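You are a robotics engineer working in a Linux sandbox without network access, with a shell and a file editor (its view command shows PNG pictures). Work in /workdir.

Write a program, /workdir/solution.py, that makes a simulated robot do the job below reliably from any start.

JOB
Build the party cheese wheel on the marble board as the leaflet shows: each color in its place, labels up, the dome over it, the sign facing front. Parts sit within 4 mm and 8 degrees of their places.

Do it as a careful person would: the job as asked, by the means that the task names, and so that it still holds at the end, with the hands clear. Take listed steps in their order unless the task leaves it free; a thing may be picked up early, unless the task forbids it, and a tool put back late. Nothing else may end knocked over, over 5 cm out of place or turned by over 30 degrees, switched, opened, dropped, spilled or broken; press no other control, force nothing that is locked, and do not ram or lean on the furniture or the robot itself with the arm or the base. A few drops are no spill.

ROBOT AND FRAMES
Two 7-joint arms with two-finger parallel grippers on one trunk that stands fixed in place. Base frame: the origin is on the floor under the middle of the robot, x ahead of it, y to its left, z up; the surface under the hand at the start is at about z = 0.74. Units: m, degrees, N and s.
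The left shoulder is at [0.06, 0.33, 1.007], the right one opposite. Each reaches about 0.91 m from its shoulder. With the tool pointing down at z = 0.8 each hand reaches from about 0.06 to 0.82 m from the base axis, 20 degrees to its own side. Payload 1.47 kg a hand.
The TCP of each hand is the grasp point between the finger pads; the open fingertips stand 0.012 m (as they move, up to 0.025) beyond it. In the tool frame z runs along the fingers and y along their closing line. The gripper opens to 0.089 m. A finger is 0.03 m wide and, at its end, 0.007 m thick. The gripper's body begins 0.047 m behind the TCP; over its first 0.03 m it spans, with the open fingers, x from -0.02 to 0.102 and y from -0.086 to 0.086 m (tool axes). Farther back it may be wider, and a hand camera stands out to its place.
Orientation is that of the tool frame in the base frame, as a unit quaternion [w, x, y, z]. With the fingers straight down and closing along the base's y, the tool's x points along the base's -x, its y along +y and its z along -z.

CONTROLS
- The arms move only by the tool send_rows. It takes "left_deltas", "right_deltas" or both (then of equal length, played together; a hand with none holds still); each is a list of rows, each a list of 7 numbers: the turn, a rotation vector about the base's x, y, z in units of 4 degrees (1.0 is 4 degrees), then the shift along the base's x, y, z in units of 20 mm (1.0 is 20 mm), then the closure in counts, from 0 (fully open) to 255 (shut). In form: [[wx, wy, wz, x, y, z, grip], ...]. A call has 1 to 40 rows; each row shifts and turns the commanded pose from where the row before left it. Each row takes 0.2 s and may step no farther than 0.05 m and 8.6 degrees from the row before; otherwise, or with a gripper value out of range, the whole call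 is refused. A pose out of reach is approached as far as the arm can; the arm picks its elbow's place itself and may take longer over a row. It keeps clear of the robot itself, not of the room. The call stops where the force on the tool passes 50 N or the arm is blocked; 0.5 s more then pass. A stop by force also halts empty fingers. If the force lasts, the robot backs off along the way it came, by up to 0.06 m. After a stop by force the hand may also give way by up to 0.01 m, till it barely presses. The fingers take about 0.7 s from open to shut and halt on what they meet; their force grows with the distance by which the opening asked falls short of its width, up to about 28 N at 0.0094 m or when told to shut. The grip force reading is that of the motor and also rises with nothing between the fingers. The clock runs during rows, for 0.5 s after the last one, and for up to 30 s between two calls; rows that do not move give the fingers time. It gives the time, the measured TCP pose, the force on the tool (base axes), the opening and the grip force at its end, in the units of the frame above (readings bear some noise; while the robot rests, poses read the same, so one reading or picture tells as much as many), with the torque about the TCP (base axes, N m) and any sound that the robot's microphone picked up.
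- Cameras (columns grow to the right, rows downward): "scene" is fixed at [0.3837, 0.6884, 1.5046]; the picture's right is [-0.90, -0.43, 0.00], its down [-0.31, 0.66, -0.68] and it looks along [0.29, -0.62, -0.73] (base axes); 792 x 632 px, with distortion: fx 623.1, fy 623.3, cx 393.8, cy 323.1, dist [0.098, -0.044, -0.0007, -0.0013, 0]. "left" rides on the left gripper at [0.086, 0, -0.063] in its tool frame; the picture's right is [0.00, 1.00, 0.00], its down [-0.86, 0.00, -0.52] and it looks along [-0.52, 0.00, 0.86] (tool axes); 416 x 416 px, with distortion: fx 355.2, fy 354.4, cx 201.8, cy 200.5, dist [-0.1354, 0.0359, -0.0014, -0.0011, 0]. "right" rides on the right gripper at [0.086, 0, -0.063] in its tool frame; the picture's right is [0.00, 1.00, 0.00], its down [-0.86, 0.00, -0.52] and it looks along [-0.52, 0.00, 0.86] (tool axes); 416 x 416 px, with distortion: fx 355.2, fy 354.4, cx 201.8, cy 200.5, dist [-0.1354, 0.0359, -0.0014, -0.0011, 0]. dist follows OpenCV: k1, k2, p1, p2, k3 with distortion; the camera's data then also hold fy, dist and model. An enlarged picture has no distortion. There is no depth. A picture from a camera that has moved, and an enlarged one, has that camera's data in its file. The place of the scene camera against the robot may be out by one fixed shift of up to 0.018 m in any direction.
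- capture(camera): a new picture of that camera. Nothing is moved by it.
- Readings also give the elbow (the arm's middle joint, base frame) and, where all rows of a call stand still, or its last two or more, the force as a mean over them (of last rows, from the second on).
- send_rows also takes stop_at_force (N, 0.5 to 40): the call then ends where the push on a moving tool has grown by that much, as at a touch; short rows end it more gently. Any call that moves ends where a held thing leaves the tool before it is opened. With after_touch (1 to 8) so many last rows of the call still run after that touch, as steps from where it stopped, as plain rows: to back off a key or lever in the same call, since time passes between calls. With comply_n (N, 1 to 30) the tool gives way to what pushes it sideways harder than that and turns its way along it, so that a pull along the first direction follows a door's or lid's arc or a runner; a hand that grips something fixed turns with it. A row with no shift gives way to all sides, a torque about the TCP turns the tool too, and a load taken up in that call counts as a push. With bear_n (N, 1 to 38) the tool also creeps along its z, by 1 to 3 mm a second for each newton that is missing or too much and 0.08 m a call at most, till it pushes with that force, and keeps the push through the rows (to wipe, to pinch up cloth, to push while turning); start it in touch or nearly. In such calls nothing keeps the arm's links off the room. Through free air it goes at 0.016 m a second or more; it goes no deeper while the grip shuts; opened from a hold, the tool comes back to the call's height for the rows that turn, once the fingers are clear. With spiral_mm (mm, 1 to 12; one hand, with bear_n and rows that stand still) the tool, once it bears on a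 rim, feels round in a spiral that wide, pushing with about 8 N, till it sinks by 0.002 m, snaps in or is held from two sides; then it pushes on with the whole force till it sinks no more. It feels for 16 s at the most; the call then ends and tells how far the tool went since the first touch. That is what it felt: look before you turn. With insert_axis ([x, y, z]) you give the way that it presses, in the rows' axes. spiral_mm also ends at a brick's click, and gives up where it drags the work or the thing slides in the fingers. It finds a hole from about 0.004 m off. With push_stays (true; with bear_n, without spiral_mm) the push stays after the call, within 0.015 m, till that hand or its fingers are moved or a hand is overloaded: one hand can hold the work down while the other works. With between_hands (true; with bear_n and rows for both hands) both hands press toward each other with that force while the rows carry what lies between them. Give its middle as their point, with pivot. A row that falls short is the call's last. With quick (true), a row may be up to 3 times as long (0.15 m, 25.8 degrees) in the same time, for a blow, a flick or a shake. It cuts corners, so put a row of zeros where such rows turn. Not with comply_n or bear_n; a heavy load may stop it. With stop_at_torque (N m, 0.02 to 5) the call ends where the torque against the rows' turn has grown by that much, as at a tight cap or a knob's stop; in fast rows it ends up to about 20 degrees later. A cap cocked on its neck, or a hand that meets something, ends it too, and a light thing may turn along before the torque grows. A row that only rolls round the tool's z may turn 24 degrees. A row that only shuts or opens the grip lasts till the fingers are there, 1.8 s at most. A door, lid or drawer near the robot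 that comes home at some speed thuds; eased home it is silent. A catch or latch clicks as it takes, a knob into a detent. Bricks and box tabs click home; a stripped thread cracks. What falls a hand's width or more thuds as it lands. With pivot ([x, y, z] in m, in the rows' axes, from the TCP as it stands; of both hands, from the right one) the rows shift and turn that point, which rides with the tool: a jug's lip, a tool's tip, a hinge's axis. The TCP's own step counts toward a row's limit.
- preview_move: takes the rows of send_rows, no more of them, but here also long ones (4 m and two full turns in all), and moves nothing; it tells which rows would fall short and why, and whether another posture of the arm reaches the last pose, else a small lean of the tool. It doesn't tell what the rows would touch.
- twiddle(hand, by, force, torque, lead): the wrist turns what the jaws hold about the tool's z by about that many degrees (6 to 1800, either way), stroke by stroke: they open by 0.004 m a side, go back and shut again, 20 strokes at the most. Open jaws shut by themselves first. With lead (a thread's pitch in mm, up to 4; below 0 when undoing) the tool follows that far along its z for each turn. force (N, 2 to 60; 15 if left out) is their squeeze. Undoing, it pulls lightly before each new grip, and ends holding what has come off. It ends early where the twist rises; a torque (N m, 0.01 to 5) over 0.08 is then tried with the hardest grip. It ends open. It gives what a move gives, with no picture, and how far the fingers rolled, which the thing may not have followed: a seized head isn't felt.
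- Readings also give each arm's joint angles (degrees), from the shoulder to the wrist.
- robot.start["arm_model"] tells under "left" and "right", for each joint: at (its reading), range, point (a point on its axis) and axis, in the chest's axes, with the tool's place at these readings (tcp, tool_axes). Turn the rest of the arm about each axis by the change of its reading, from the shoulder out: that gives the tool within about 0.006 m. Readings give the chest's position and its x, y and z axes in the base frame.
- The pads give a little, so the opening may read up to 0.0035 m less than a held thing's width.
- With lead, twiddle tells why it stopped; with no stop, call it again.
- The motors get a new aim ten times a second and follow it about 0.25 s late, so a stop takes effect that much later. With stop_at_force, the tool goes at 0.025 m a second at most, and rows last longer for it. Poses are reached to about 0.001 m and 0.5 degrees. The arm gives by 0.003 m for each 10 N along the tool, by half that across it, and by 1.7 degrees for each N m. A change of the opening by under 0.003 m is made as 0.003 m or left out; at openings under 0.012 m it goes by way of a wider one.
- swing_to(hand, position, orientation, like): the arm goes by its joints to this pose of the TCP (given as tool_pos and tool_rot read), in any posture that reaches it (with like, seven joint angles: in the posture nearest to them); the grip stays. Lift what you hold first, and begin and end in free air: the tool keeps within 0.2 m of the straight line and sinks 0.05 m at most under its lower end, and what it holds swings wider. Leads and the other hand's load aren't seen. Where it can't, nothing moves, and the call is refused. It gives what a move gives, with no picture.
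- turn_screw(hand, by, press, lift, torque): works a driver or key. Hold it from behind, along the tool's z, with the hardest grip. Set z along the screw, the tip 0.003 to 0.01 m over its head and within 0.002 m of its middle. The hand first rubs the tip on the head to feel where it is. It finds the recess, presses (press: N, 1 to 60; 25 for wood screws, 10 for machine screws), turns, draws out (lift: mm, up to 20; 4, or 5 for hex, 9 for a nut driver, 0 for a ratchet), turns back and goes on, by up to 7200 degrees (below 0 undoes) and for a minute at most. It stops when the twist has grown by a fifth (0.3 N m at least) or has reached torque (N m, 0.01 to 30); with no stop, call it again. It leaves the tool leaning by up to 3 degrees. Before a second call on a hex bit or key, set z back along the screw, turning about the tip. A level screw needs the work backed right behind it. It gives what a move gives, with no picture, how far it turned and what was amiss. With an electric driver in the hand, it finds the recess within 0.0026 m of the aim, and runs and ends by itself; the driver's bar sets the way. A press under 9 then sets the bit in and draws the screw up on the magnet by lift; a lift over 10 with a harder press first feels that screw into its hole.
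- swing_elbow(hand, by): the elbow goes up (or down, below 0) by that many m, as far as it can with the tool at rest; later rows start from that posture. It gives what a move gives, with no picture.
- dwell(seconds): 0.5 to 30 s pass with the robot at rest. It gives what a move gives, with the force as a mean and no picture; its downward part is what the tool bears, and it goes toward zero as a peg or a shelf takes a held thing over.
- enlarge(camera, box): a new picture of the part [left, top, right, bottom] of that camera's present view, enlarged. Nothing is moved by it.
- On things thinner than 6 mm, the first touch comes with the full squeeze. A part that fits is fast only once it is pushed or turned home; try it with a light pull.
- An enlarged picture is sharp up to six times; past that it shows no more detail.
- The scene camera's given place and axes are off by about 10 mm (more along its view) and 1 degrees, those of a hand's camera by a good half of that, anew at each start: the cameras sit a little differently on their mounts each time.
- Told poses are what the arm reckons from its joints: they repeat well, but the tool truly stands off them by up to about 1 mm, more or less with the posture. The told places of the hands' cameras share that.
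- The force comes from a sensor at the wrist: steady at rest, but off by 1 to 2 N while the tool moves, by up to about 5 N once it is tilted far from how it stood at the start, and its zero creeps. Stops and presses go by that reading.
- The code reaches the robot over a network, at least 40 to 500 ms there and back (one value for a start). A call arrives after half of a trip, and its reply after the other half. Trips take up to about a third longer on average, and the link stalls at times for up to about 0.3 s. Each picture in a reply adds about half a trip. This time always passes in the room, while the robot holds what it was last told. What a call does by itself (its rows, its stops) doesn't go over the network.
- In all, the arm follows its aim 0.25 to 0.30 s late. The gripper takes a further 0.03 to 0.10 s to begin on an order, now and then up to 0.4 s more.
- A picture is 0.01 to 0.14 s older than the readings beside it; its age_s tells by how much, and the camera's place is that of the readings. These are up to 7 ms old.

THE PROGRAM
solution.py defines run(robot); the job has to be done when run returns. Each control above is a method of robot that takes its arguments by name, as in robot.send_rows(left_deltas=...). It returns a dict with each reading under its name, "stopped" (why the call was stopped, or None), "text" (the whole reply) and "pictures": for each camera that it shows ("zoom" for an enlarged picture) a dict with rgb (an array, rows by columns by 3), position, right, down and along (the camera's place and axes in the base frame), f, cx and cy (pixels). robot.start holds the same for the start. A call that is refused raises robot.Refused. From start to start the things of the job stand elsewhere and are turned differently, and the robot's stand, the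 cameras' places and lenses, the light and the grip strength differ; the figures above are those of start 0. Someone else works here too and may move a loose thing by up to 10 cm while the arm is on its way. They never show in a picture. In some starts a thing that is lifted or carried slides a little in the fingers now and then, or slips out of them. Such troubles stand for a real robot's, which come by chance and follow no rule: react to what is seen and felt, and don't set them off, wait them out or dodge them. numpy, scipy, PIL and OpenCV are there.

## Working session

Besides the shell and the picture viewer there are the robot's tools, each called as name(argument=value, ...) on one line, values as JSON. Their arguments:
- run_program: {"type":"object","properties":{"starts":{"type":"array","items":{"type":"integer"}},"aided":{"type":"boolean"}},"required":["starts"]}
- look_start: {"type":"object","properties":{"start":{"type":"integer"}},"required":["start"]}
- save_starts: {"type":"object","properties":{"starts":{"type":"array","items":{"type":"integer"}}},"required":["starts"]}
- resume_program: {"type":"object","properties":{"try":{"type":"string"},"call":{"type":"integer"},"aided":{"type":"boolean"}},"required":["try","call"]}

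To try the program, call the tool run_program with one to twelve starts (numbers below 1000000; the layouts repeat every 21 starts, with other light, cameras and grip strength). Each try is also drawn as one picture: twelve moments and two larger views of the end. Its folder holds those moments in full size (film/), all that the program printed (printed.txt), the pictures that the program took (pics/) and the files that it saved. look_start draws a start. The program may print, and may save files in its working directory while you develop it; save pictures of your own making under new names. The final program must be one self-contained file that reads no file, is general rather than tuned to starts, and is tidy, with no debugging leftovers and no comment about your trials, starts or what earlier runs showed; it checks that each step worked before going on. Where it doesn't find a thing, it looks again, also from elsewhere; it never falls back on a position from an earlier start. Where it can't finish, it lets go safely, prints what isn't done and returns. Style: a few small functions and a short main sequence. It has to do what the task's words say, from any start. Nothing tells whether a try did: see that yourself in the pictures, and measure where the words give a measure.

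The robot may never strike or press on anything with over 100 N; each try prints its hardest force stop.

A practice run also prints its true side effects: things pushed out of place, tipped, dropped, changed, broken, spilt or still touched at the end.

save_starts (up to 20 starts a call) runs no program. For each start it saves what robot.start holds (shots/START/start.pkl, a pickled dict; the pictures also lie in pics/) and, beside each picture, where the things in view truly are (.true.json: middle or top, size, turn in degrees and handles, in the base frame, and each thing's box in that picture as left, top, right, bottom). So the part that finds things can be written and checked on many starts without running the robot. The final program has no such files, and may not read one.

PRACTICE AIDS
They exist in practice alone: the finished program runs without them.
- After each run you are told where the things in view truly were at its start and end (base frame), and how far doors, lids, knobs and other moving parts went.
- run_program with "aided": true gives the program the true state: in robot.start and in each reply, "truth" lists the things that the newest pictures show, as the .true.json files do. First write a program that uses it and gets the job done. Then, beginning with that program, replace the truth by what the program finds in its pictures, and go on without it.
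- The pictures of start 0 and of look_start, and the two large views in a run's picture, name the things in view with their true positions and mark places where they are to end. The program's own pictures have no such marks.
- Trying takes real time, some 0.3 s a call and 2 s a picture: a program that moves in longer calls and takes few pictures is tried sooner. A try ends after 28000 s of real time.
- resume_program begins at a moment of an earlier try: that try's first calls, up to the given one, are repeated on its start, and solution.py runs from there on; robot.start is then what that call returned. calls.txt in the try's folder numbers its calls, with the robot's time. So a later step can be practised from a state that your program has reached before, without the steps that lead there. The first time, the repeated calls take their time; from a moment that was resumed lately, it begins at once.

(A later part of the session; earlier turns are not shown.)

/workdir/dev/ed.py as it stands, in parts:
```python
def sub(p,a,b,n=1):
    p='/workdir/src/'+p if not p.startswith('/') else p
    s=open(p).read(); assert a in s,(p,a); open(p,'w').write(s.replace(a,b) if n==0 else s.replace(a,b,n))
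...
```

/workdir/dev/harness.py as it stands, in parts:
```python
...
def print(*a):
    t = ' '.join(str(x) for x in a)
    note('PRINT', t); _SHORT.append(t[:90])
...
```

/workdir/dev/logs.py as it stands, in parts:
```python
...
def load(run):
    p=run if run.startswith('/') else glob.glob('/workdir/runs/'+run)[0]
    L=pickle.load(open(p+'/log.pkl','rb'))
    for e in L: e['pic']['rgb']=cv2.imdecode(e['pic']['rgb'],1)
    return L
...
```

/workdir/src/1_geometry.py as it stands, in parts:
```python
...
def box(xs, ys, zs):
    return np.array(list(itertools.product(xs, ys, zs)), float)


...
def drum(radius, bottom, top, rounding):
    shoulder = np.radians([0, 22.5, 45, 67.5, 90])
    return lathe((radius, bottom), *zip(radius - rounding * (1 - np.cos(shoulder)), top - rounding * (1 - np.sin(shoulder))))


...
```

```bash
cd /workdir && cat src/6_plan.py src/7_handling.py
```

```text
# ---------------------------------------------------------------- choosing a grip

SPARE = 0.012
HOVER = 0.055


def pinches(shape, headings, width, heights, centre=(0, 0), asides=(0,), leans=range(-180, 180, 15), cost=0.0):
    """Grips on a line of contact that runs up a shape: the tool's pose in its frame, the width and a cost."""
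    tip, hand = fingertip(width), Gripper.at(width + SPARE).shape
    contact = box(centre[:1], centre[1:], np.linspace(*heights, 40))
    anchors = np.linspace(heights[0] + 0.004, heights[1] - 0.004, round(np.ptp(heights) / 0.008) + 1)
    for lean, z, aside in itertools.product(leans, anchors, asides):
        tilted = DOWN @ frame(turn=(0, lean, 0)) @ level(aside, 0, 0.006 - tip)
        poses = [level(*centre, z, yaw) @ tilted for yaw in headings]
        x, _, along = apply(inv(poses[0]), contact).T
        covered = np.ptp(heights) * ((np.abs(x) < 0.0135) & (along < tip - 0.001) & (along > tip - 0.035)).mean()
        if covered > 0.007 and hand.distance(poses[0], shape.skin).min() > 0.003:
            yield from ((pose, width, cost + 0.6 * max(0.02 / covered - 1, 0) + 0.2 * (aside / 0.009) ** 2) for pose in poses)


@functools.cache
def grips_for(shape):
    if shape is WEDGE:
        grips = [*pinches(WEDGE, (90, -90), 0.052, (0, 0.04), asides=(0, -0.0045, 0.0045, -0.009, 0.009))]
        for side in (1, -1):
            grips += pinches(WEDGE, (22.5 * side, 180 + 22.5 * side), 0.053, (0, 0.04), (0.0105, -0.0043 * side),
                             leans=range(-45, 46, 15), cost=1.0)
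    elif shape is JAR:
        grips = pinches(JAR, range(0, 360, 15), 0.044, (0.002, 0.0625))
    elif shape is DOME:
        grips = pinches(DOME, range(0, 360, 15), 0.03, (0.092, 0.107), leans=range(-30, 46, 15))
    elif shape is POST:
        grips = [*pinches(POST, (0, 180), 0.032, (0.1, 0.1155)), *pinches(POST, (90, -90), 0.012, (0.085, 0.1155), cost=1.0)]
    else:
        grips = [*pinches(SIGN, (0, 180), 0.07, (0.025, 0.058)), *pinches(SIGN, (90, -90), 0.003, (0.03, 0.058), cost=2.0)]
    return tuple(np.array(column) for column in zip(*grips))


def reach_costs(bench, shape, pose):
    """What each grip on a shape at this pose costs each arm, heeding the table but no other thing."""
    grips, widths, costs = grips_for(shape)
    tools = pose @ grips
    lowest = tools[:, 2, 3].copy()
    for width in np.unique(widths):
        lowest[widths == width] += (tools[widths == width, 2, :3] @ Gripper.at(width).shape.corners.T).min(1)
    lean = np.degrees(np.arcsin(tools[:, 2, 0].clip(-1, 1)))
    costs = np.where(lowest > TABLE + 0.0005, costs / 2 + ((lean - 15) / 40) ** 2, np.inf)
    return np.concatenate([costs + np.maximum(strain(arm.hand, tools), strain(arm.hand, moved(tools, HOVER * UP)))
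                           for arm in bench.arms])


def crowding(bench, thing, tool, width):
    """The cost of the other things being near to the hand as it grips or lets go at a tool pose."""
    room = np.inf
    for height, opening in ((0, width), (0, width + SPARE), (0.02, width + SPARE), (HOVER, width + SPARE)):
        room = min(room, bench.clearance(moved(tool, height * UP), opening, thing))
        if room < 0.0004:
            return np.inf
    return max(0.0, 1 - room / 0.008) ** 2


def free_spots(bench, thing):
    """Places on the table with room to put a thing down: near to it, between the arms and before each."""
    spots = box(np.arange(0.4, 0.75, 0.02), np.arange(-0.4, 0.41, 0.02), [TABLE + 0.02])
    room = np.min([np.minimum(other.shape.distance(other.pose, spots), other.shape.distance(other.pose, spots - 0.015 * UP))
                   for other in bench.things if other is not thing], axis=0)
    worth = np.minimum(room - thing.shape.radius, 0.04) * 6
    return [spots[np.argmax(worth - norm(spots[:, :2] - near, axis=1))] for near in (thing.middle[:2], (0.45, 0), (0.5, 0.22), (0.5, -0.22))]


def stopovers(bench, thing, rests):
    poses = [pose for spot in free_spots(bench, thing) for rest in rests for pose in spun(thing.shape, rest, spot, 12)]
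    if thing.shape is SIGN and bench.get("block"):
        poses += [bench.get("block").pose @ SIGN_IN_BLOCK @ level(yaw=yaw) for yaw in (0, 180)]
    return poses


def cheapest(costs, goals):
    """The cheapest chain of moves from pose 0 to one of the goals, as (from, to, column), and its cost."""
    ahead = np.where(np.isin(np.arange(len(costs)), goals), 0.0, np.inf)
    moves = {}
    for _ in range(3 if len(costs) > len(goals) + 1 else 1):
        arrivals = costs + ahead[:, None]
        totals = costs + arrivals.min(0) + 4
        for start in np.flatnonzero(totals.min(1) < ahead):
            column = totals[start].argmin()
            ahead[start], moves[start] = totals[start, column], (start, arrivals[:, column].argmin(), column)
    chain = [moves[0]] if 0 in moves else []
    while chain and chain[-1][1] in moves:
        chain.append(moves[chain[-1][1]])
    return chain, ahead[0]


def plan(bench, thing, goals):
    """The first move toward one of the goals, by way of the table if need be: arm, grip, width and where to."""
    grips, widths, _ = grips_for(thing.shape)
    stops = stopovers(bench, thing, RESTS[thing.shape][:1 if thing.upright else 5])
    for poses, limit in (([thing.pose, *goals], 10), ([thing.pose, *goals, *stops], np.inf)):
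        costs, checked = np.array([reach_costs(bench, thing.shape, pose) for pose in poses]), set()
        while True:
            chain, total = cheapest(costs, range(1, len(goals) + 1))
            if not total < limit:
                break
            unchecked = {(at, column % len(grips)) for *ends, column in chain for at in ends} - checked
            if not unchecked:
                arm, index = divmod(chain[0][2], len(grips))
                note("plan", thing, bench.arms[arm].hand, len(chain), total, len(checked), widths[index], thing.pose @ grips[index], poses[chain[0][1]])
                return bench.arms[arm], grips[index], widths[index], poses[chain[0][1]]
            for at, index in unchecked:
                costs[at, index::len(grips)] += crowding(bench, thing, poses[at] @ grips[index], widths[index])
            checked |= unchecked
    raise Trouble("no grip takes it there")


# ---------------------------------------------------------------- handling

# How deep each part goes into its seat, and where to feel for the seat when the part stands on its rim.
SINK = {WEDGE: 0.012, JAR: 0.008, DOME: 0.012, POST: 0.022, SIGN: 0.012}
NUDGES = 0.0007 * np.array([(0, 0, 0), (0, 0, 0), (1, 0, 0), (-1, 0, 0), (0, 1, 0), (0, -1, 0), (2, 0, 0), (-2, 0, 0)])


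def seats(bench, name):
    """The poses in which a part is in its place."""
    board = bench.get("board").pose
    if name in CHEESES:
        return [board @ level(yaw=CHEESES[name][0]) @ level(0.0545, 0, 0.02)]
    if name == "jar":
        return [board @ level(z=0.02, yaw=180)]
    if name == "dome":
        return [board @ level(z=0.02, yaw=yaw) for yaw in range(0, 360, 15)]
    if name == "post":
        return [board @ level(0.1235, 0, 0.024, yaw) for yaw in (0, 180)]
    post = bench.get("post").pose
    return [post @ SIGN_IN_POST @ level(yaw=0 if post[:3, 0] @ board[:3, 0] > 0 else 180)]


def in_place(bench, name):
    thing = bench.get(name)
    if not thing or name == "sign" and not in_place(bench, "post"):
        return False
    return any(distance < 0.0035 and angle < 7.6 for distance, angle in (gap(thing.pose, seat) for seat in seats(bench, name)))


def check_identity(bench, view, thing):
    """Make sure that a wedge is the cheese it was taken for, and that the sign faces the way it seemed to."""
    name, pose = thing.name, thing.pose
    if thing.shape is WEDGE:
        note_tint(view, thing)
        name_wedges(bench)
    elif thing.shape is SIGN:
        turn_sign_by_its_writing(view, thing)
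    if thing.name != name or thing.pose is not pose:
        raise Trouble("it looks different from near by")


def pick(bench, arm, thing, grip, width):
    """Look at a thing from above it and again with the fingers round it, then grip and lift it."""
    contact = apply(inv(grip), thing.shape.middle)
    arm.set_opening(width + SPARE)
    bench.go(arm, moved(thing.pose @ grip, HOVER * UP))
    check_identity(bench, locate(bench, arm, thing), thing)
    arm.aim(moved(thing.pose @ grip, HOVER * UP), contact)
    top = arm.pose
    try:
        if not arm.lower(HOVER):
            raise Trouble("the fingers met something")
        locate(bench, arm, thing)
        if gap(arm.pose, thing.pose @ grip)[0] > 0.005:
            raise Trouble("it is not between the fingers")
        arm.aim(thing.pose @ grip, contact)
        arm.set_opening(0)
        note("gripped", thing, arm.opening, width)
        if not -0.004 < arm.opening - width < 0.003:
            raise Trouble("the grip did not take")
    except Trouble:
        arm.set_opening(width + SPARE)
        arm.shift_to(top)
        raise
    arm.load, arm.grip, arm.width = thing, grip, arm.opening
    arm.rise(0.03)


def measure_load(bench, arm, base):
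    """Measure, in one picture, how the load sits in the fingers and where its seat's base is."""
    thing, tool = arm.load, arm.pose
    expected = tool @ inv(arm.grip)
    view = bench.screened(arm.picture(apply(expected, thing.shape.middle * 0.5), 0.035 + thing.shape.radius), thing)
    pose = fit([view], thing.shape, expected, IN_HAND, 0.003, tool)
    score = rate(view, thing.shape, pose)[0]
    if score < 0.55:
        pads = tool @ level(z=0.015)
        slid = [moved(pads @ frame(turn=(0, angle, 0)) @ inv(pads) @ expected, -drop * UP)
                for angle in range(-30, 31, 5) for drop in (0, 0.005, 0.01)]
        score, pose = max((score, pose), search(view, thing.shape, slid, 0.005, IN_HAND, axes=tool), key=lambda found: found[0])
    note("in hand", thing, score, (inv(tool) @ pose - inv(arm.grip))[:3, 3] * 1000, turn_between(inv(arm.grip), inv(tool) @ pose))
    if score < 0.4:
        raise Trouble("it is not seen in the fingers")
    thing.pose, arm.grip = pose, inv(pose) @ tool
    if base:
        measure_base(bench, view, base)


def measure_base(bench, view, base):
    slack = (0.003, 0.003, 0.0002, 1, 1, 2) if base.shape is POST else (0.003, 0.003, 0.0002, 0.01, 0.01, 1)
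    score, pose = search(bench.screened(view, base), base.shape, [base.pose], 0.004, slack)
    note("base", base, score, pose)
    if score < 0.35:
        raise Trouble(f"the {base.name} is not where it was")
    base.pose = pose if base.shape is POST else level(*pose[:2, 3], TABLE, heading(pose))


def support(bench, thing, pose):
    """What a thing at this pose stands in, if not on the table."""
    under = pose[None, :3, 3] - 0.005 * UP
    return next((other for other in bench.things if other is not thing and other.shape.distance(other.pose, under)[0] < 0), None)


def lower_into(arm, goal, sink):
    """Lower the load till it touches; return how far it then is above its goal."""
    def height():
        return (arm.pose @ inv(arm.grip) - goal)[2, 3]

    foot = inv(arm.grip)[:3, 3]
    arm.aim(moved(goal @ arm.grip, height() * UP), foot)
    if arm.lower(height() - sink - 0.004):
        arm.aim(moved(goal @ arm.grip, (sink + 0.004) * UP), foot)
        arm.lower(height() + 0.005)
    if not arm.holds:
        raise Trouble("it slipped from the fingers")
    note("lowered", arm.load, height() * 1000, np.array(arm.state[arm.hand + "_contact_force"]))
    return height()


def let_go(arm, pose):
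    thing, arm.load, arm.grip = arm.load, None, None
    thing.pose = pose
    arm.set_opening(arm.opening + SPARE)
    arm.rise(HOVER)


def put(bench, arm, goal):
    """Carry the load over its goal, look, and set it down; try again while it stands on a rim."""
    thing = arm.load
    base = support(bench, thing, goal)
    sink = SINK[thing.shape] if base else 0.0
    # The dark post is seen better beside its dark socket than over it.
    aside = goal[:3, 1] * np.sign(goal[1, 1]) * (0.036 if arm.hand == "left" else -0.036) * bool(base and thing.shape is POST)
    for nudge in NUDGES:
        over = next(pose for pose in (moved(goal @ arm.grip, height * UP) for height in np.arange(0.02, 0.3, 0.005))
                    if bench.is_clear(arm, pose))
        if nudge is not None and (arm.pose - over)[2, 3] < -0.005 and norm((arm.pose - over)[:2, 3]) < 0.01:
            arm.rise((over - arm.pose)[2, 3])
        bench.go(arm, moved(over, aside))
        offset = inv(base.pose) @ goal if base else None
        measure_load(bench, arm, base)
        goal = base.pose @ offset if base else goal
        if lower_into(arm, moved(goal, goal[:3, :3] @ nudge), sink) < 0.004:
            let_go(arm, goal)
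            locate(bench, arm, thing)
            return
    raise Trouble("it does not go in")


def put_aside(bench, arm):
    """Set the load down on the nearest free place that the grip allows."""
    thing = arm.load
    poses = np.array(stopovers(bench, thing, RESTS[thing.shape][:1]))
    costs = strain(arm.hand, poses @ arm.grip) + [5 * gap(arm.pose, pose @ arm.grip)[0] + gap(arm.pose, pose @ arm.grip)[1] / 90 for pose in poses]
    for index in np.argsort(costs):
        if costs[index] + crowding(bench, thing, poses[index] @ arm.grip, arm.width) < np.inf:
            bench.go(arm, moved(poses[index] @ arm.grip, 0.03 * UP))
            break
    arm.lower(arm.pose[2, 3] - TABLE)
    let_go(arm, arm.pose @ inv(arm.grip))
    bench.forget(thing)


def free_hands(bench):
    """After trouble: set down what is still held, and forget the place of what was lost."""
    for arm in bench.arms:
        if arm.load:
            arm.rest(3)
        if arm.holds:
            arm.shift_to(moved(arm.pose, 0.03 * UP))
            put_aside(bench, arm)
        elif arm.load:
            arm.load.pose = arm.pose @ inv(arm.grip)
            bench.forget(arm.load)
            arm.load = arm.grip = None
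            arm.rise(HOVER)
            arm.set_opening(OPEN)


def move_on(bench, thing):
    """Make one move toward a part's place. What has fallen over is first stood up on the table."""
    if thing.shape is JAR and thing.upright:
        turn_jar_by_its_label(bench, thing)
    goals = seats(bench, thing.name) if thing.upright or thing.shape is SIGN else stopovers(bench, thing, RESTS[thing.shape][:1])
    arm, grip, width, goal = plan(bench, thing, goals)
    pick(bench, arm, thing, grip, width)
    put(bench, arm, goal)


def build_in(bench, name):
    """Bring a part to its place, looking for it and starting over as often as is needed."""
    for _ in range(6):
        try:
            free_hands(bench)
            if not bench.get(name):
                look_for(bench, name, bench.last_seen.get(name, bench.get("board").middle))
            if in_place(bench, name):
                return
            move_on(bench, bench.get(name))
        except Trouble as trouble:
            print(f"{name}: {trouble}")
    raise GiveUp(f"the {name} could not be placed")


def run(robot):
    bench = Bench(robot)
    try:
        get_ready(bench)
        survey(bench)
        for name in PARTS:
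            build_in(bench, name)
    except (Trouble, GiveUp) as trouble:
        print(f"Stopped: {trouble}.")
    free_hands(bench)
    for arm in bench.arms:
        bench.park(arm)
    undone = [name for name in PARTS if not in_place(bench, name)]
    print("Not in place: " + ", ".join(undone) if undone else "The party wheel is built.")
```

```bash
cd /workdir && cat dev/harness.py dev/notes.py dev/logs.py dev/ed.py dev/build.sh dev/ba.py; ls; ls runs 2>/dev/null | head -30; cat dev/ba_runs.txt ba_runs.txt 2>/dev/null
```

```text
# ================================================================ DEV HARNESS
import pickle as _pickle, time as _time, traceback as _tb, builtins as _bi, sys as _sys
_LOG = []
_TAG = ['']
_SHORT = []
def print(*a):
    t = ' '.join(str(x) for x in a)
    note('PRINT', t); _SHORT.append(t[:90])
_View_init = View.__init__
def _view_init(self, picture, mount, screens):
    _View_init(self, picture, mount, screens)
    self.picture = picture
View.__init__ = _view_init
_Bench_init = Bench.__init__
def _bench_init(self, robot):
    global _B
    _Bench_init(self, robot); _B = self
Bench.__init__ = _bench_init
_Arm_picture = Arm.picture
def _picture(self, target=None, radius=0.0):
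    view = _Arm_picture(self, target, radius)
    f = _sys._getframe(1); callers = []
    while f and len(callers) < 3: callers.append(f.f_code.co_name); f = f.f_back
    pic = dict(view.picture); pic['rgb'] = cv2.imencode('.png', pic['rgb'])[1]
    _LOG.append(dict(hand=self.hand, tag=_TAG[0], caller='<'.join(callers), pic=pic, mount=self.mount.copy(), tool=self.pose, opening=self.opening,
                     target=None if target is None else np.array(target), radius=radius, truth=_R.last_truth, call=_R.calls,
                     things=[(t.name, _NAMES.get(t.shape, 'LEAFLET'), t.pose.copy()) for t in _B.things],
                     load=self.load.name if self.load else None, grip=self.grip))
    return view
Arm.picture = _picture
class _Robot:
    def __init__(self, robot):
        self._r = robot; self.start = robot.start; self.Refused = robot.Refused; self.calls = 0; self.last_truth = robot.start.get('truth'); self.states = []
    def __getattr__(self, name):
        f = getattr(self._r, name)
        def call(**k):
            self.calls += 1
            try:
                r = f(**k)
            except self.Refused as e:
                note('REFUSED', name, str(e)[:300]); raise
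            if r.get('truth') is not None: self.last_truth = r['truth']
            if name != 'enlarge': self.states.append((self.calls, name, k, {a: b for a, b in r.items() if a not in ('pictures', 'text', 'truth')}))
            if r.get('stopped') and 'as much as was asked' not in r['stopped']: note('STOPPED', name, r['stopped'][:300])
            for l in r.get('text', '').split('\n'):
                if 'sound' in l or 'heard' in l: note('SOUND', l[:200])
            return r
        return call
_run = run
def run(robot):
    global _R
    _R = _Robot(robot)
    t = _time.process_time()
    try:
        _run(_R)
    except Exception:
        note(_tb.format_exc()); _SHORT.append('CRASH ' + _tb.format_exc()[-300:])
    finally:
        _pickle.dump(_LOG, open('log.pkl', 'wb'))
        _pickle.dump(_R.states, open('states.pkl', 'wb'))
        note('calls', _R.calls, 'pictures', len(_LOG), 'cpu', round(_time.process_time() - t))
        open('notes.txt', 'w').write('\n'.join(_NOTES) + '\n')
        _bi.print(' | '.join(_SHORT[-8:]))


# ================================================================ DEV NOTES
_NOTES = []
_NAMES = {WEDGE: 'WEDGE', JAR: 'JAR', DOME: 'DOME', POST: 'POST', SIGN: 'SIGN', BLOCK: 'BLOCK', BOARD: 'BOARD'}
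def _fmt(a):
    if isinstance(a, Thing): return a.name
    if isinstance(a, Shape): return _NAMES.get(a, '?')
    if isinstance(a, np.ndarray) and a.shape == (4, 4):
        if a[2, 2] < -0.3 and a[2, 3] > 0: return f"<{a[0,3]*1000:.1f} {a[1,3]*1000:.1f} {a[2,3]*1000:.1f} yaw {heading(a):.1f} lean {np.degrees(np.arcsin(np.clip(a[2,0],-1,1))):.0f}/{np.degrees(np.arcsin(np.clip(a[2,1],-1,1))):.0f}>"
        return f"<{a[0,3]*1000:.1f} {a[1,3]*1000:.1f} {a[2,3]*1000:.1f} yaw {heading(a):.1f} tilt {np.degrees(np.arccos(np.clip(a[2,2],-1,1))):.1f}>"
    if isinstance(a, np.ndarray): return str(a.round(4).tolist())
    if isinstance(a, float): return f"{a:.4g}"
    return str(a)
def note(*args):
    g = globals()
    line = (f"[c{g['_R'].calls} p{len(g['_LOG'])-1}] " if '_R' in g else '') + ' '.join(_fmt(a) for a in args)
    _NOTES.append(line)
    if '_R' not in g and not g.get('QUIET'): print(line)
import pickle, glob, numpy as np, cv2
from sol import *
from mont import mont
def load(run):
    p=run if run.startswith('/') else glob.glob('/workdir/runs/'+run)[0]
    L=pickle.load(open(p+'/log.pkl','rb'))
    for e in L: e['pic']['rgb']=cv2.imdecode(e['pic']['rgb'],1)
    return L
def view_of(e,mount=None):
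    return View(e['pic'],e['mount'] if mount is None else mount,[(Gripper.at(e['opening']).shape,e['tool'])])
def draw(e,view,items,scale=1):
    im=cv2.resize(e['pic']['rgb'],None,fx=scale,fy=scale,interpolation=cv2.INTER_CUBIC).copy()
    for shape,pose,col in items:
        _,px,_,_,_=view.outline(shape,pose)
        for p in px: cv2.circle(im,(int((p[0]+.5)*scale*8),int((p[1]+.5)*scale*8)),6,col,-1,cv2.LINE_AA,3)
    return im
def true_pose(t):
    n=t['name']; c=t['centre']
    if 'cheese piece' in n: return WEDGE,level(c[0],c[1],c[2]-0.022,t['yaw']-90)
    if 'jar' in n: return JAR,level(c[0],c[1],c[2]-0.032,t['yaw']-90)
    if 'dome' in n: return DOME,level(c[0],c[1],c[2]-0.0545,t['yaw'])
    if 'post' in n: return POST,level(c[0],c[1],c[2]-0.058,t['yaw']+90)
    if 'sign' in n: return SIGN,level(c[0],c[1],c[2]-0.029,t['yaw']+90)
    if 'board' in n: return BOARD,level(c[0]-0.0192,c[1],TABLE,t['yaw']+90)
def sub(p,a,b,n=1):
    p='/workdir/src/'+p if not p.startswith('/') else p
    s=open(p).read(); assert a in s,(p,a); open(p,'w').write(s.replace(a,b) if n==0 else s.replace(a,b,n))
def block(p,start,end,new):
    p='/workdir/src/'+p
    s=open(p).read(); i=s.index(start); j=s.index(end,i+1) if end else len(s); open(p,'w').write(s[:i]+new+s[j:])
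#!/bin/bash
# usage: build.sh [extra files]; "final" builds without harness
cd /workdir
if [ "$1" = final ]; then cat src/[0-9]*.py | grep -v '^ *note(' > solution.py; else cat src/[0-9]*.py dev/notes.py "$@" dev/harness.py > solution.py; fi
cat src/[0-9]*.py dev/notes.py > dev/sol.py
python3 -c "import ast;ast.parse(open('solution.py').read())"
from logs import *
import sol, json, sys
from scipy.spatial import cKDTree
def m_board(p):
    def slab(z,ins): return np.vstack([apply(level(p['cx']+(p['hl']-p['cr'])*x,(p['hw']-p['cr'])*y,0,np.degrees(np.arctan2(y,x))),arc(p['cr']-ins,z,45,4)) for x in(-1,1) for y in(-1,1)])
    spokes=[apply(level(yaw=22.5+45*k),box([0.031,0.078],[y],[p['zs']])) for k in range(8) for y in(-p['sw'],p['sw'])]
    rings=[arc(p['R1'],p['zR'],steps=64),arc(p['R2'],p['zR'],steps=64),arc(p['r1'],p['zr']),arc(p['r2'],p['zr'])]
    return [np.vstack([slab(p['z0'],0),slab(p['zt'],0)]),box([p['sx']-p['sa'],p['sx']+p['sa']],[-p['sb'],p['sb']],[p['zk'],p['st']])],[rectangle(p['sx'],0,p['ha'],p['hb'],p['st']+1e-4),rectangle(p['lx'],0,p['la'],p['lb'],p['zl']),*spokes,*rings],[]
def m_wedge(p):
    def ring(z,c=0.):
        return np.vstack([arc(p['R']-c,z,np.degrees(np.arcsin((p['w1']-1.3*c)/(p['R']-c))),6),box([p['r0']+c],np.array([-1,1])*(p['w0']-.67*c),[z])])-[.054,0,0]
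    return [np.vstack([ring(p['z0']),ring(p['h1']),ring(p['h'],p['c'])])],[rectangle(p['lx'],0,p['la'],p['lb'],p['h']+2e-4)],[]
def m_jar(p): return [lathe((p['r'],p['z0']),(p['r'],p['h']-.001),(p['r']-.001,p['h']))],[],[]
def m_post(p): return [box([-p['a'],p['a']],[-p['b'],p['b']],[0,p['z1']]),box([-p['ha'],p['ha']],[-p['hb'],p['hb']],[p['z1'],p['h']])],[box([x],[-.016,.016],[p['h']+2e-4]) for x in(-p['g'],p['g'])],[]
def m_block(p): return [box([-p['a'],p['a']],[-p['b'],p['b']],[0,p['h']]),box([p['sx']-p['t'],p['sx']+p['t']],[p['sy']-p['w'],p['sy']+p['w']],[p['h'],p['top']])],[rectangle(0,p['hy'],p['ha'],p['hb'],p['h']+2e-4)],[]
def m_dome(p): return [drum(p['r'],p['z0'],p['h'],p['c'])],[],[drum(p['R'],0,p['H'],p['C'])]
MOD={'board':(m_board,dict(cx=.018,hl=.13,hw=.105,cr=.02,z0=0,zt=.019,sx=.122,sa=.016,sb=.018,zk=.02,st=.046,ha=.0125,hb=.0165,lx=-.101,la=.016,lb=.1008,zl=.0202,zs=.028,sw=.001,R1=.0846,R2=.081,zR=.032,r1=.027,r2=.0232,zr=.032),.005),
'wedge':(m_wedge,dict(R=.08,w1=.0287,r0=.028,w0=.0095,z0=0,h1=.0417,h=.044,c=.0016,lx=.0118,la=.0112,lb=.0303),.003),
'jar':(m_jar,dict(r=.022,z0=0,h=.064),.003),'post':(m_post,dict(a=.006,b=.008,z1=.1,ha=.006,hb=.016,h=.116,g=.0031),.003),
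'block':(m_block,dict(a=.028,b=.07,h=.022,sx=.0006,t=.0015,sy=-.024,w=.035,top=.068,hy=.046,ha=.014,hb=.018),.005),
'dome':(m_dome,dict(r=.015,z0=.0917,h=.109,c=.003,R=.0899,H=.081,C=.0075),.008)}
def build(n):
    fn,p,pitch=MOD[n]; so,ma,cl=fn(p); sh=Shape(so,ma,clear=cl,pitch=pitch)
    V=np.vstack([*so,*cl,*ma]); offs=np.cumsum([0]+[len(a) for a in (*so,*cl,*ma)])
    E=[];grp=[]
    for k,s in enumerate((*so,*cl)):
        T=cKDTree(s)
        for e in hull_edges(s): E.append((T.query(e[0])[1]+offs[k],T.query(e[1])[1]+offs[k])); grp.append(k)
    for k,m in enumerate(ma,len(so)+len(cl)):
        for i in range(len(m)-1): E.append((offs[k]+i,offs[k]+i+1)); grp.append(k)
    _,idx=sample_edges([(V[a],V[b]) for a,b in E],pitch); E=np.array(E)[idx]
    t=norm(sh.points-V[E[:,0]],axis=1)/norm(V[E[:,1]]-V[E[:,0]],axis=1)
    D=[]
    for k in p:
        q=dict(p);q[k]+=1e-5; a,b,c=fn(q); d=(np.vstack([*a,*c,*b])-V)/1e-5
        D.append(d[E[:,0]]*(1-t[:,None])+d[E[:,1]]*t[:,None])
    return sh,np.stack(D,2),cKDTree(sh.points),np.array(grp)[idx]
def truth(s):
    T={}
    for f in glob.glob(f'/workdir/shots/{s%21}/pics/*true*'):
        for t in json.load(open(f))['things']: T[t['name']]=t
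    return T
def obj(t):
    n=t['name'];c=t['centre']
    k='wedge' if 'piece' in n else 'jar' if 'jar' in n else 'dome' if 'dome' in n else 'post' if 'post' in n else 'block' if 'block' in n else 'board' if 'board' in n else None
    return k,level(c[0]-(.018 if k=='board' else 0),c[1],TABLE,t['yaw']+(-90 if k=='wedge' else 90))
views=[];OBJ={};MOUNT={};ARM={}
cal=np.load('cal3b.npy')
M0=pickle.load(open('ba_mounts.pkl','rb'))
def add(s,hand,pic,tool,opening,M):
    MOUNT.setdefault((s,hand),M0[s,hand]@level(z=-.002))
    key=(s,hand,tuple(tool[:3].round(3).ravel())); ARM.setdefault(key,np.zeros(6))
    v=View(pic,M,[(Gripper.at(opening).shape,tool)]); v.key=key; v.tool=tool; v.s=s; v.hand=hand; v.edges=v.solid=v.rgb=None; views.append(v)
for r in('005','006'):
    for e in pickle.load(open(glob.glob(f'/workdir/runs/{r}*')[0]+'/log.pkl','rb')):
        if e['box'] is None or e['tag'] in('grip','fing','dome','knob'): continue
        T=np.eye(4);T[:3,3],T[:3,:3]=e['pose']; add(3,e['hand'],e['pic'],T,OPEN,frame(cal[:3],np.degrees(cal[3:6])))
for r,s,sel in eval(open('ba_runs.txt').read()):
    L=load(r)
    for k,e in enumerate(L):
        if k in sel: add(s,e['hand'],e['pic'],e['tool'],e['opening'],[x for x in L if x['hand']==e['hand']][-1]['mount'])
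    if 'block' not in str(truth(s).keys()):
        for e in L:
            for t in e['truth'] or []:
                if 'block' in t['name']: OBJ.setdefault((s,t['name']),[*obj(t),np.zeros(3)])
for s in {v.s for v in views}:
    for n,t in truth(s).items():
        if obj(t)[0]: OBJ[(s,n)]=[*obj(t),np.zeros(3)]
ix={};N=0
for key,n in [(k,len(MOD[k][1])) for k in MOD]+[(k,6) for k in MOUNT]+[(k,6) for k in ARM]+[(k,3) for k in OBJ]: ix[key]=np.arange(N,N+n);N+=n
P0={k:np.array(list(MOD[k][1].values())) for k in MOD}
print(len(views),'views',N,'unknowns')
for it,w in enumerate((.002,.0015,.0012,.001,.0008,.0008,.0008,.0008,.0008,.0008,.0008,.0008)):
    B={k:build(k) for k in MOD}; H=np.zeros((N,N));g=np.zeros(N); stat={}
    for v in views:
        a=ARM[v.key]; dT=level(*v.tool[:3,3])@frame(a[:3],np.degrees(a[3:]))@level(*-v.tool[:3,3])
        v.pose=dT@v.told@MOUNT[v.s,v.hand]; v.eye=v.pose[:3,3]
        O={k:(n,level(*d[:2])@P@level(yaw=np.degrees(d[2]))) for k,(n,P,d) in OBJ.items() if k[0]==v.s}
        for k,(n,P) in O.items():
            sh,D,T,grp=B[n]; q=v.project(apply(P,sh.middle)); 
            if (np.abs(q-208)>208+sh.radius/v.metres_per_pixel(P[:3,3])).any(): continue
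            v.screens[1:]=[(B[m][0],Q) for j,(m,Q) in O.items() if j!=k]
            X,px,nn,rim,_=v.outline(sh,P)
            if len(X)<25: continue
            i=T.query(apply(inv(P),X))[1]; size=v.metres_per_pixel(X)
            off,clear=v.seek_edges(px,nn,max(2.,w/size.mean()))
            push=np.column_stack([nn,-(nn*(px-v.centre)).sum(1)/v.f])@v.pose[:3,:3].T
            pc=push@v.pose[:3,:3]; Xc=apply(inv(v.pose),X)
            J=np.hstack([np.einsum('ni,nij->nj',push@P[:3,:3],D[i]),-pc,-np.cross(Xc,pc),-push,-np.cross(X-v.tool[:3,3],push),push[:,:2],np.cross(X-P[:3,3],push)[:,2:]])
            noise=np.maximum(max(w/4,.00015),.4*size); r=off*size
            W=clear*min(1,60/len(X))/noise**2/(1+(r/noise)**2/2)
            I=np.r_[ix[n],ix[v.s,v.hand],ix[v.key],ix[k]]; H[np.ix_(I,I)]+=J.T*W@J; g[I]+=J.T@(W*r)
            for gg in np.unique(grp[i]): stat.setdefault((n,min(gg,4) if n!='board' or gg<20 else gg),[]).extend((r/size)[grp[i]==gg])
    def prior(k,val,sd): H[ix[k],ix[k]]+=1/np.array(sd)**2; g[ix[k]]-=val/np.array(sd)**2
    for k in MOD: prior(k,np.array(list(MOD[k][1].values()))-P0[k],[.000002 if (k,q) in {('board','zk'),('wedge','z0'),('board','st'),('block','h'),('block','top'),('post','h'),('dome','h'),('jar','h')} else .002 for q in MOD[k][1]])
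    for k in MOUNT: prior(k,np.zeros(6),[.02]*6)
    for k in ARM: prior(k,ARM[k],[.0006]*3+[.0015]*3)
    for k in OBJ: prior(k,OBJ[k][2],[.002 if OBJ[k][0]=='board' else .0003,.0003,.005])
    x=np.linalg.solve(H,g)
    for k in MOD:
        for q,d in zip(MOD[k][1],x[ix[k]]): MOD[k][1][q]+=d
    for k in MOUNT: MOUNT[k]=MOUNT[k]@frame(x[ix[k]][:3],np.degrees(x[ix[k]][3:]))
    for k in ARM: ARM[k]=ARM[k]+x[ix[k]]
    for k in OBJ: OBJ[k][2]=OBJ[k][2]+x[ix[k]]
    print(it,np.abs(x).max().round(4),flush=True)
for k in MOD: print(k,{a:round(float(b)*1000,2) for a,b in MOD[k][1].items()})
for k,M in MOUNT.items(): print(k,(M[:3,3]*1000).round(1),turn_between(np.eye(4),M).round(2))
A=np.array(list(ARM.values())); print('arm sd',(A[:,:3].std(0)*1000).round(2),np.degrees(A[:,3:].std(0)).round(2))
print({k[0]:(v[2]*[1000,1000,57]).round(1) for k,v in OBJ.items() if v[0]=='board'})
print({f'{k[0]}{k[1]}':(round(float(np.median(v)),2),round(float(np.median(np.abs(v))),2)) for k,v in sorted(stat.items())})
pickle.dump(MOUNT,open('ba_mounts2.pkl','wb'))

ims=[]
for v in views:
    pass
dev
pics
runs
shots
solution.py
src
start0
003_start3
004_start3
005_start3
006_start3
007_start3
008_start3
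009_start0
009_start7
010_start0
011_start0
[('009_start0',0,range(29)),('009_start7',7,range(29)),('011_start0',0,range(33))]
```

View /workdir/start0/pics/000_scene.png

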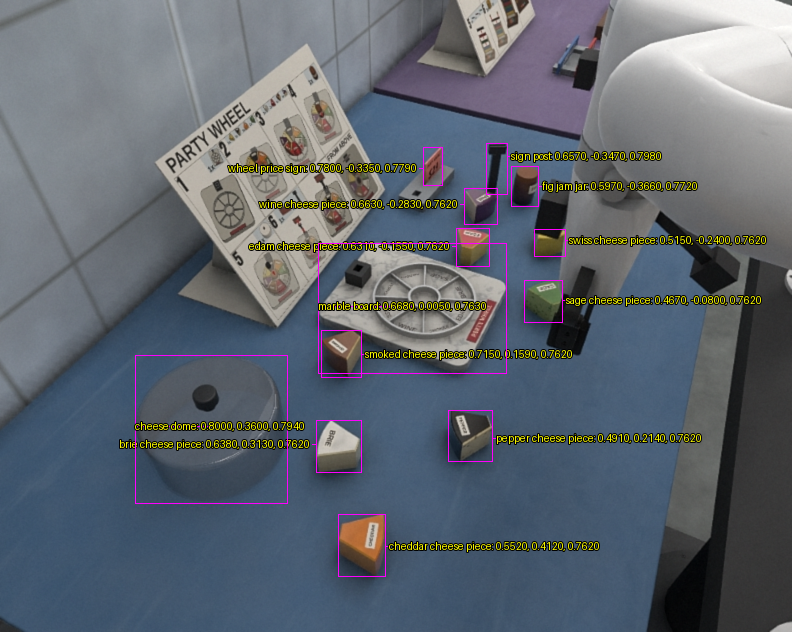

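```bash
cd /workdir/dev && cp ba.py ba2.py && python3 - <<'E'
from ed import *
p='/workdir/dev/ba2.py'
sub(p,"[-p['b'],p['b']],[0,p['z1']])","[-p['b'],p['b']],[p['z0'],p['z1']])")
sub(p,"[-p['b'],p['b']],[0,p['h']]),box([p['sx']","[-p['b'],p['b']],[p['z0'],p['h']]),box([p['sx']")
sub(p,"drum(p['R'],0,p['H'],p['C'])","drum(p['R'],p['Z0'],p['H'],p['C'])")
sub(p,"dict(a=.006,b=.008,","dict(z0=0,a=.006,b=.008,")
sub(p,"dict(a=.028,b=.07,","dict(z0=0,a=.028,b=.07,")
sub(p,"dict(r=.015,z0=.0917","dict(Z0=0,r=.015,z0=.0917")
sub(p,"{('board','zk'),('wedge','z0'),('board','st'),('block','h'),('block','top'),('post','h'),('dome','h'),('jar','h')}","eval(sys.argv[1])")
E
python3 ba2.py "{('board','zk')}" | tail -14; python3 ba2.py "{('board','zk'),('board','st'),('block','h'),('block','top'),('post','h'),('dome','h'),('jar','h')}" | tail -14
```

```text
board {'cx': 18.0, 'hl': 129.93, 'hw': 104.87, 'cr': 19.62, 'z0': 1.16, 'zt': 18.61, 'sx': 122.08, 'sa': 15.89, 'sb': 17.8, 'zk': 20.0, 'st': 45.13, 'ha': 12.32, 'hb': 16.05, 'lx': -101.03, 'la': 15.83, 'lb': 100.01, 'zl': 19.78, 'zs': 27.35, 'sw': 1.18, 'R1': 84.53, 'R2': 81.0, 'zR': 31.58, 'r1': 27.06, 'r2': 23.17, 'zr': 31.59}
wedge {'R': 79.81, 'w1': 28.63, 'r0': 28.13, 'w0': 9.53, 'z0': 2.57, 'h1': 41.58, 'h': 43.84, 'c': 1.51, 'lx': 11.71, 'la': 11.41, 'lb': 30.41}
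jar {'r': 21.4, 'z0': 0.47, 'h': 63.44}
post {'z0': 1.27, 'a': 5.97, 'b': 7.91, 'z1': 100.14, 'ha': 6.01, 'hb': 15.95, 'h': 115.68, 'g': 3.04}
block {'z0': -0.62, 'a': 27.96, 'b': 70.02, 'h': 21.16, 'sx': 1.18, 't': 1.57, 'sy': -24.12, 'w': 35.06, 'top': 67.56, 'hy': 46.0, 'ha': 13.87, 'hb': 17.96}
dome {'Z0': -0.12, 'r': 14.77, 'z0': 91.03, 'h': 108.26, 'c': 3.1, 'R': 89.61, 'H': 80.61, 'C': 7.93}
(3, 'right') [-1.6  6.2 -6.4] [-0.1  -0.12 -0.1 ]
(0, 'left') [-1.  -0.7 -4.1] [-0.39  0.15 -0.59]
(0, 'right') [ 5.  -8.8  4.8] [-0.12 -0.33 -0.5 ]
(7, 'left') [ 5.1  7.8 -2.6] [-0.13  0.44 -0.08]
(7, 'right') [ 1.3 -0.4 -8.1] [0.17 0.02 0.04]
arm sd [0.39 0.38 0.37] [0.04 0.05 0.03]
{0: array([ 0.2, -0. , -0. ]), 3: array([-0.1, -0.1,  0.1]), 7: array([-0.1,  0.3, -0. ])}
{'block0': (0.01, 0.19), 'block1': (0.0, 0.45), 'block2': (-0.04, 0.2), 'board0': (0.04, 0.12), 'board1': (-0.04, 0.21), 'board2': (-0.09, 0.28), 'board3': (-0.01, 0.18), 'board4': (0.0, 0.17), 'board20': (0.01, 0.12), 'board21': (-0.08, 0.16), 'board22': (0.02, 0.11), 'board23': (-0.06, 0.15), 'dome0': (0.0, 0.14), 'dome1': (-0.01, 0.22), 'jar0': (-0.17, 0.67), 'post0': (-0.02, 0.22), 'post1': (0.01, 0.33), 'post2': (0.01, 0.15), 'post3': (-0.13, 0.21), 'wedge0': (0.0, 0.3), 'wedge1': (-0.03, 0.25)}
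board {'cx': 18.0, 'hl': 129.89, 'hw': 104.84, 'cr': 19.61, 'z0': 1.8, 'zt': 19.24, 'sx': 122.01, 'sa': 15.78, 'sb': 17.78, 'zk': 20.0, 'st': 46.0, 'ha': 12.34, 'hb': 16.03, 'lx': -101.0, 'la': 15.83, 'lb': 99.99, 'zl': 20.41, 'zs': 27.97, 'sw': 1.18, 'R1': 84.51, 'R2': 80.98, 'zR': 32.2, 'r1': 27.06, 'r2': 23.17, 'zr': 32.2}
wedge {'R': 79.8, 'w1': 28.62, 'r0': 28.14, 'w0': 9.52, 'z0': 3.22, 'h1': 42.2, 'h': 44.45, 'c': 1.51, 'lx': 11.71, 'la': 11.41, 'lb': 30.4}
jar {'r': 21.39, 'z0': 1.06, 'h': 64.0}
post {'z0': 1.82, 'a': 5.97, 'b': 7.89, 'z1': 100.54, 'ha': 6.01, 'hb': 15.94, 'h': 116.0, 'g': 3.04}
block {'z0': 0.15, 'a': 27.93, 'b': 69.96, 'h': 22.0, 'sx': 1.26, 't': 1.58, 'sy': -24.12, 'w': 35.03, 'top': 68.0, 'hy': 45.95, 'ha': 13.86, 'hb': 17.95}
dome {'Z0': 0.41, 'r': 14.77, 'z0': 91.51, 'h': 109.0, 'c': 3.39, 'R': 89.61, 'H': 80.99, 'C': 7.79}
(3, 'right') [-1.6  6.3 -6.7] [-0.11 -0.11 -0.08]
(0, 'left') [-1.  -0.7 -4.6] [-0.39  0.15 -0.59]
(0, 'right') [ 5.  -8.8  4.3] [-0.12 -0.33 -0.5 ]
(7, 'left') [ 5.1  7.8 -3.2] [-0.12  0.44 -0.08]
(7, 'right') [ 1.3 -0.4 -8.6] [0.16 0.02 0.03]
arm sd [0.38 0.37 0.35] [0.04 0.06 0.04]
{0: array([ 0.2, -0. , -0. ]), 3: array([-0.1, -0.1,  0.1]), 7: array([-0.2,  0.3, -0. ])}
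{'block0': (0.0, 0.19), 'block1': (0.0, 0.45), 'block2': (-0.07, 0.22), 'board0': (0.04, 0.12), 'board1': (-0.05, 0.26), 'board2': (-0.13, 0.29), 'board3': (-0.01, 0.18), 'board4': (0.01, 0.17), 'board20': (0.0, 0.12), 'board21': (-0.08, 0.16), 'board22': (0.02, 0.11), 'board23': (-0.06, 0.15), 'dome0': (-0.01, 0.14), 'dome1': (-0.01, 0.21), 'jar0': (-0.17, 0.67), 'post0': (-0.02, 0.22), 'post1': (0.04, 0.35), 'post2': (0.06, 0.17), 'post3': (-0.07, 0.19), 'wedge0': (0.0, 0.3), 'wedge1': (-0.03, 0.25)}
```

```bash
cd /workdir/dev && cat mont.py; python3 - <<'E'
from logs import *
ims=[]
for r in ('009_start0','009_start7','011_start0'):
    L=load(r)
    for k,e in enumerate(L):
        if e['target'] is None: continue
        for t in e['truth'] or []:
            if 'jar' in t['name'] and norm(np.array(t['centre'])-e['target'])<0.03: ims.append(e['pic']['rgb']); print(r,k)
import glob
for r in ('005','006','007','008'):
    f=glob.glob(f'/workdir/runs/{r}*/log.pkl')
    if f:
        L=pickle.load(open(f[0],'rb')); print(r,[ (k,e['tag']) for k,e in enumerate(L) if 'jar' in str(e['tag'])])
        for e in L:
            if 'jar' in str(e['tag']): ims.append(e['pic']['rgb'])
ims=[cv2.resize(i,(416,416)) for i in ims][:12]
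while len(ims)%4: ims.append(ims[0]*0)
cv2.imwrite('/tmp/j.png',np.vstack([np.hstack(ims[i:i+4]) for i in range(0,len(ims),4)])[...,::-1])
E
```

```text
import sys, numpy as np
from PIL import Image, ImageDraw
def mont(files, out, cols, scale=1.0, labels=None):
    ims=[Image.open(f).convert('RGB') if isinstance(f,str) else Image.fromarray(f) for f in files]
    ims=[im.resize((int(im.width*scale),int(im.height*scale)),Image.LANCZOS) for im in ims]
    w=max(i.width for i in ims);h=max(i.height for i in ims)
    rows=(len(ims)+cols-1)//cols
    M=Image.new('RGB',(w*cols,h*rows))
    for k,im in enumerate(ims):
        d=ImageDraw.Draw(im); d.text((3,3),str(labels[k]) if labels else (files[k][-30:] if isinstance(files[k],str) else str(k)),fill=(255,255,0))
        M.paste(im,((k%cols)*w,(k//cols)*h))
    M.save(out)
if __name__=='__main__':
    mont(sys.argv[4:],sys.argv[1],int(sys.argv[2]),float(sys.argv[3]))
009_start0 16
009_start7 13
011_start0 27
005 []
006 [(4, 'jar'), (10, 'jar'), (16, 'jar'), (22, 'jar'), (28, 'jar'), (34, 'jar'), (40, 'jar')]
007 []
008 []
```

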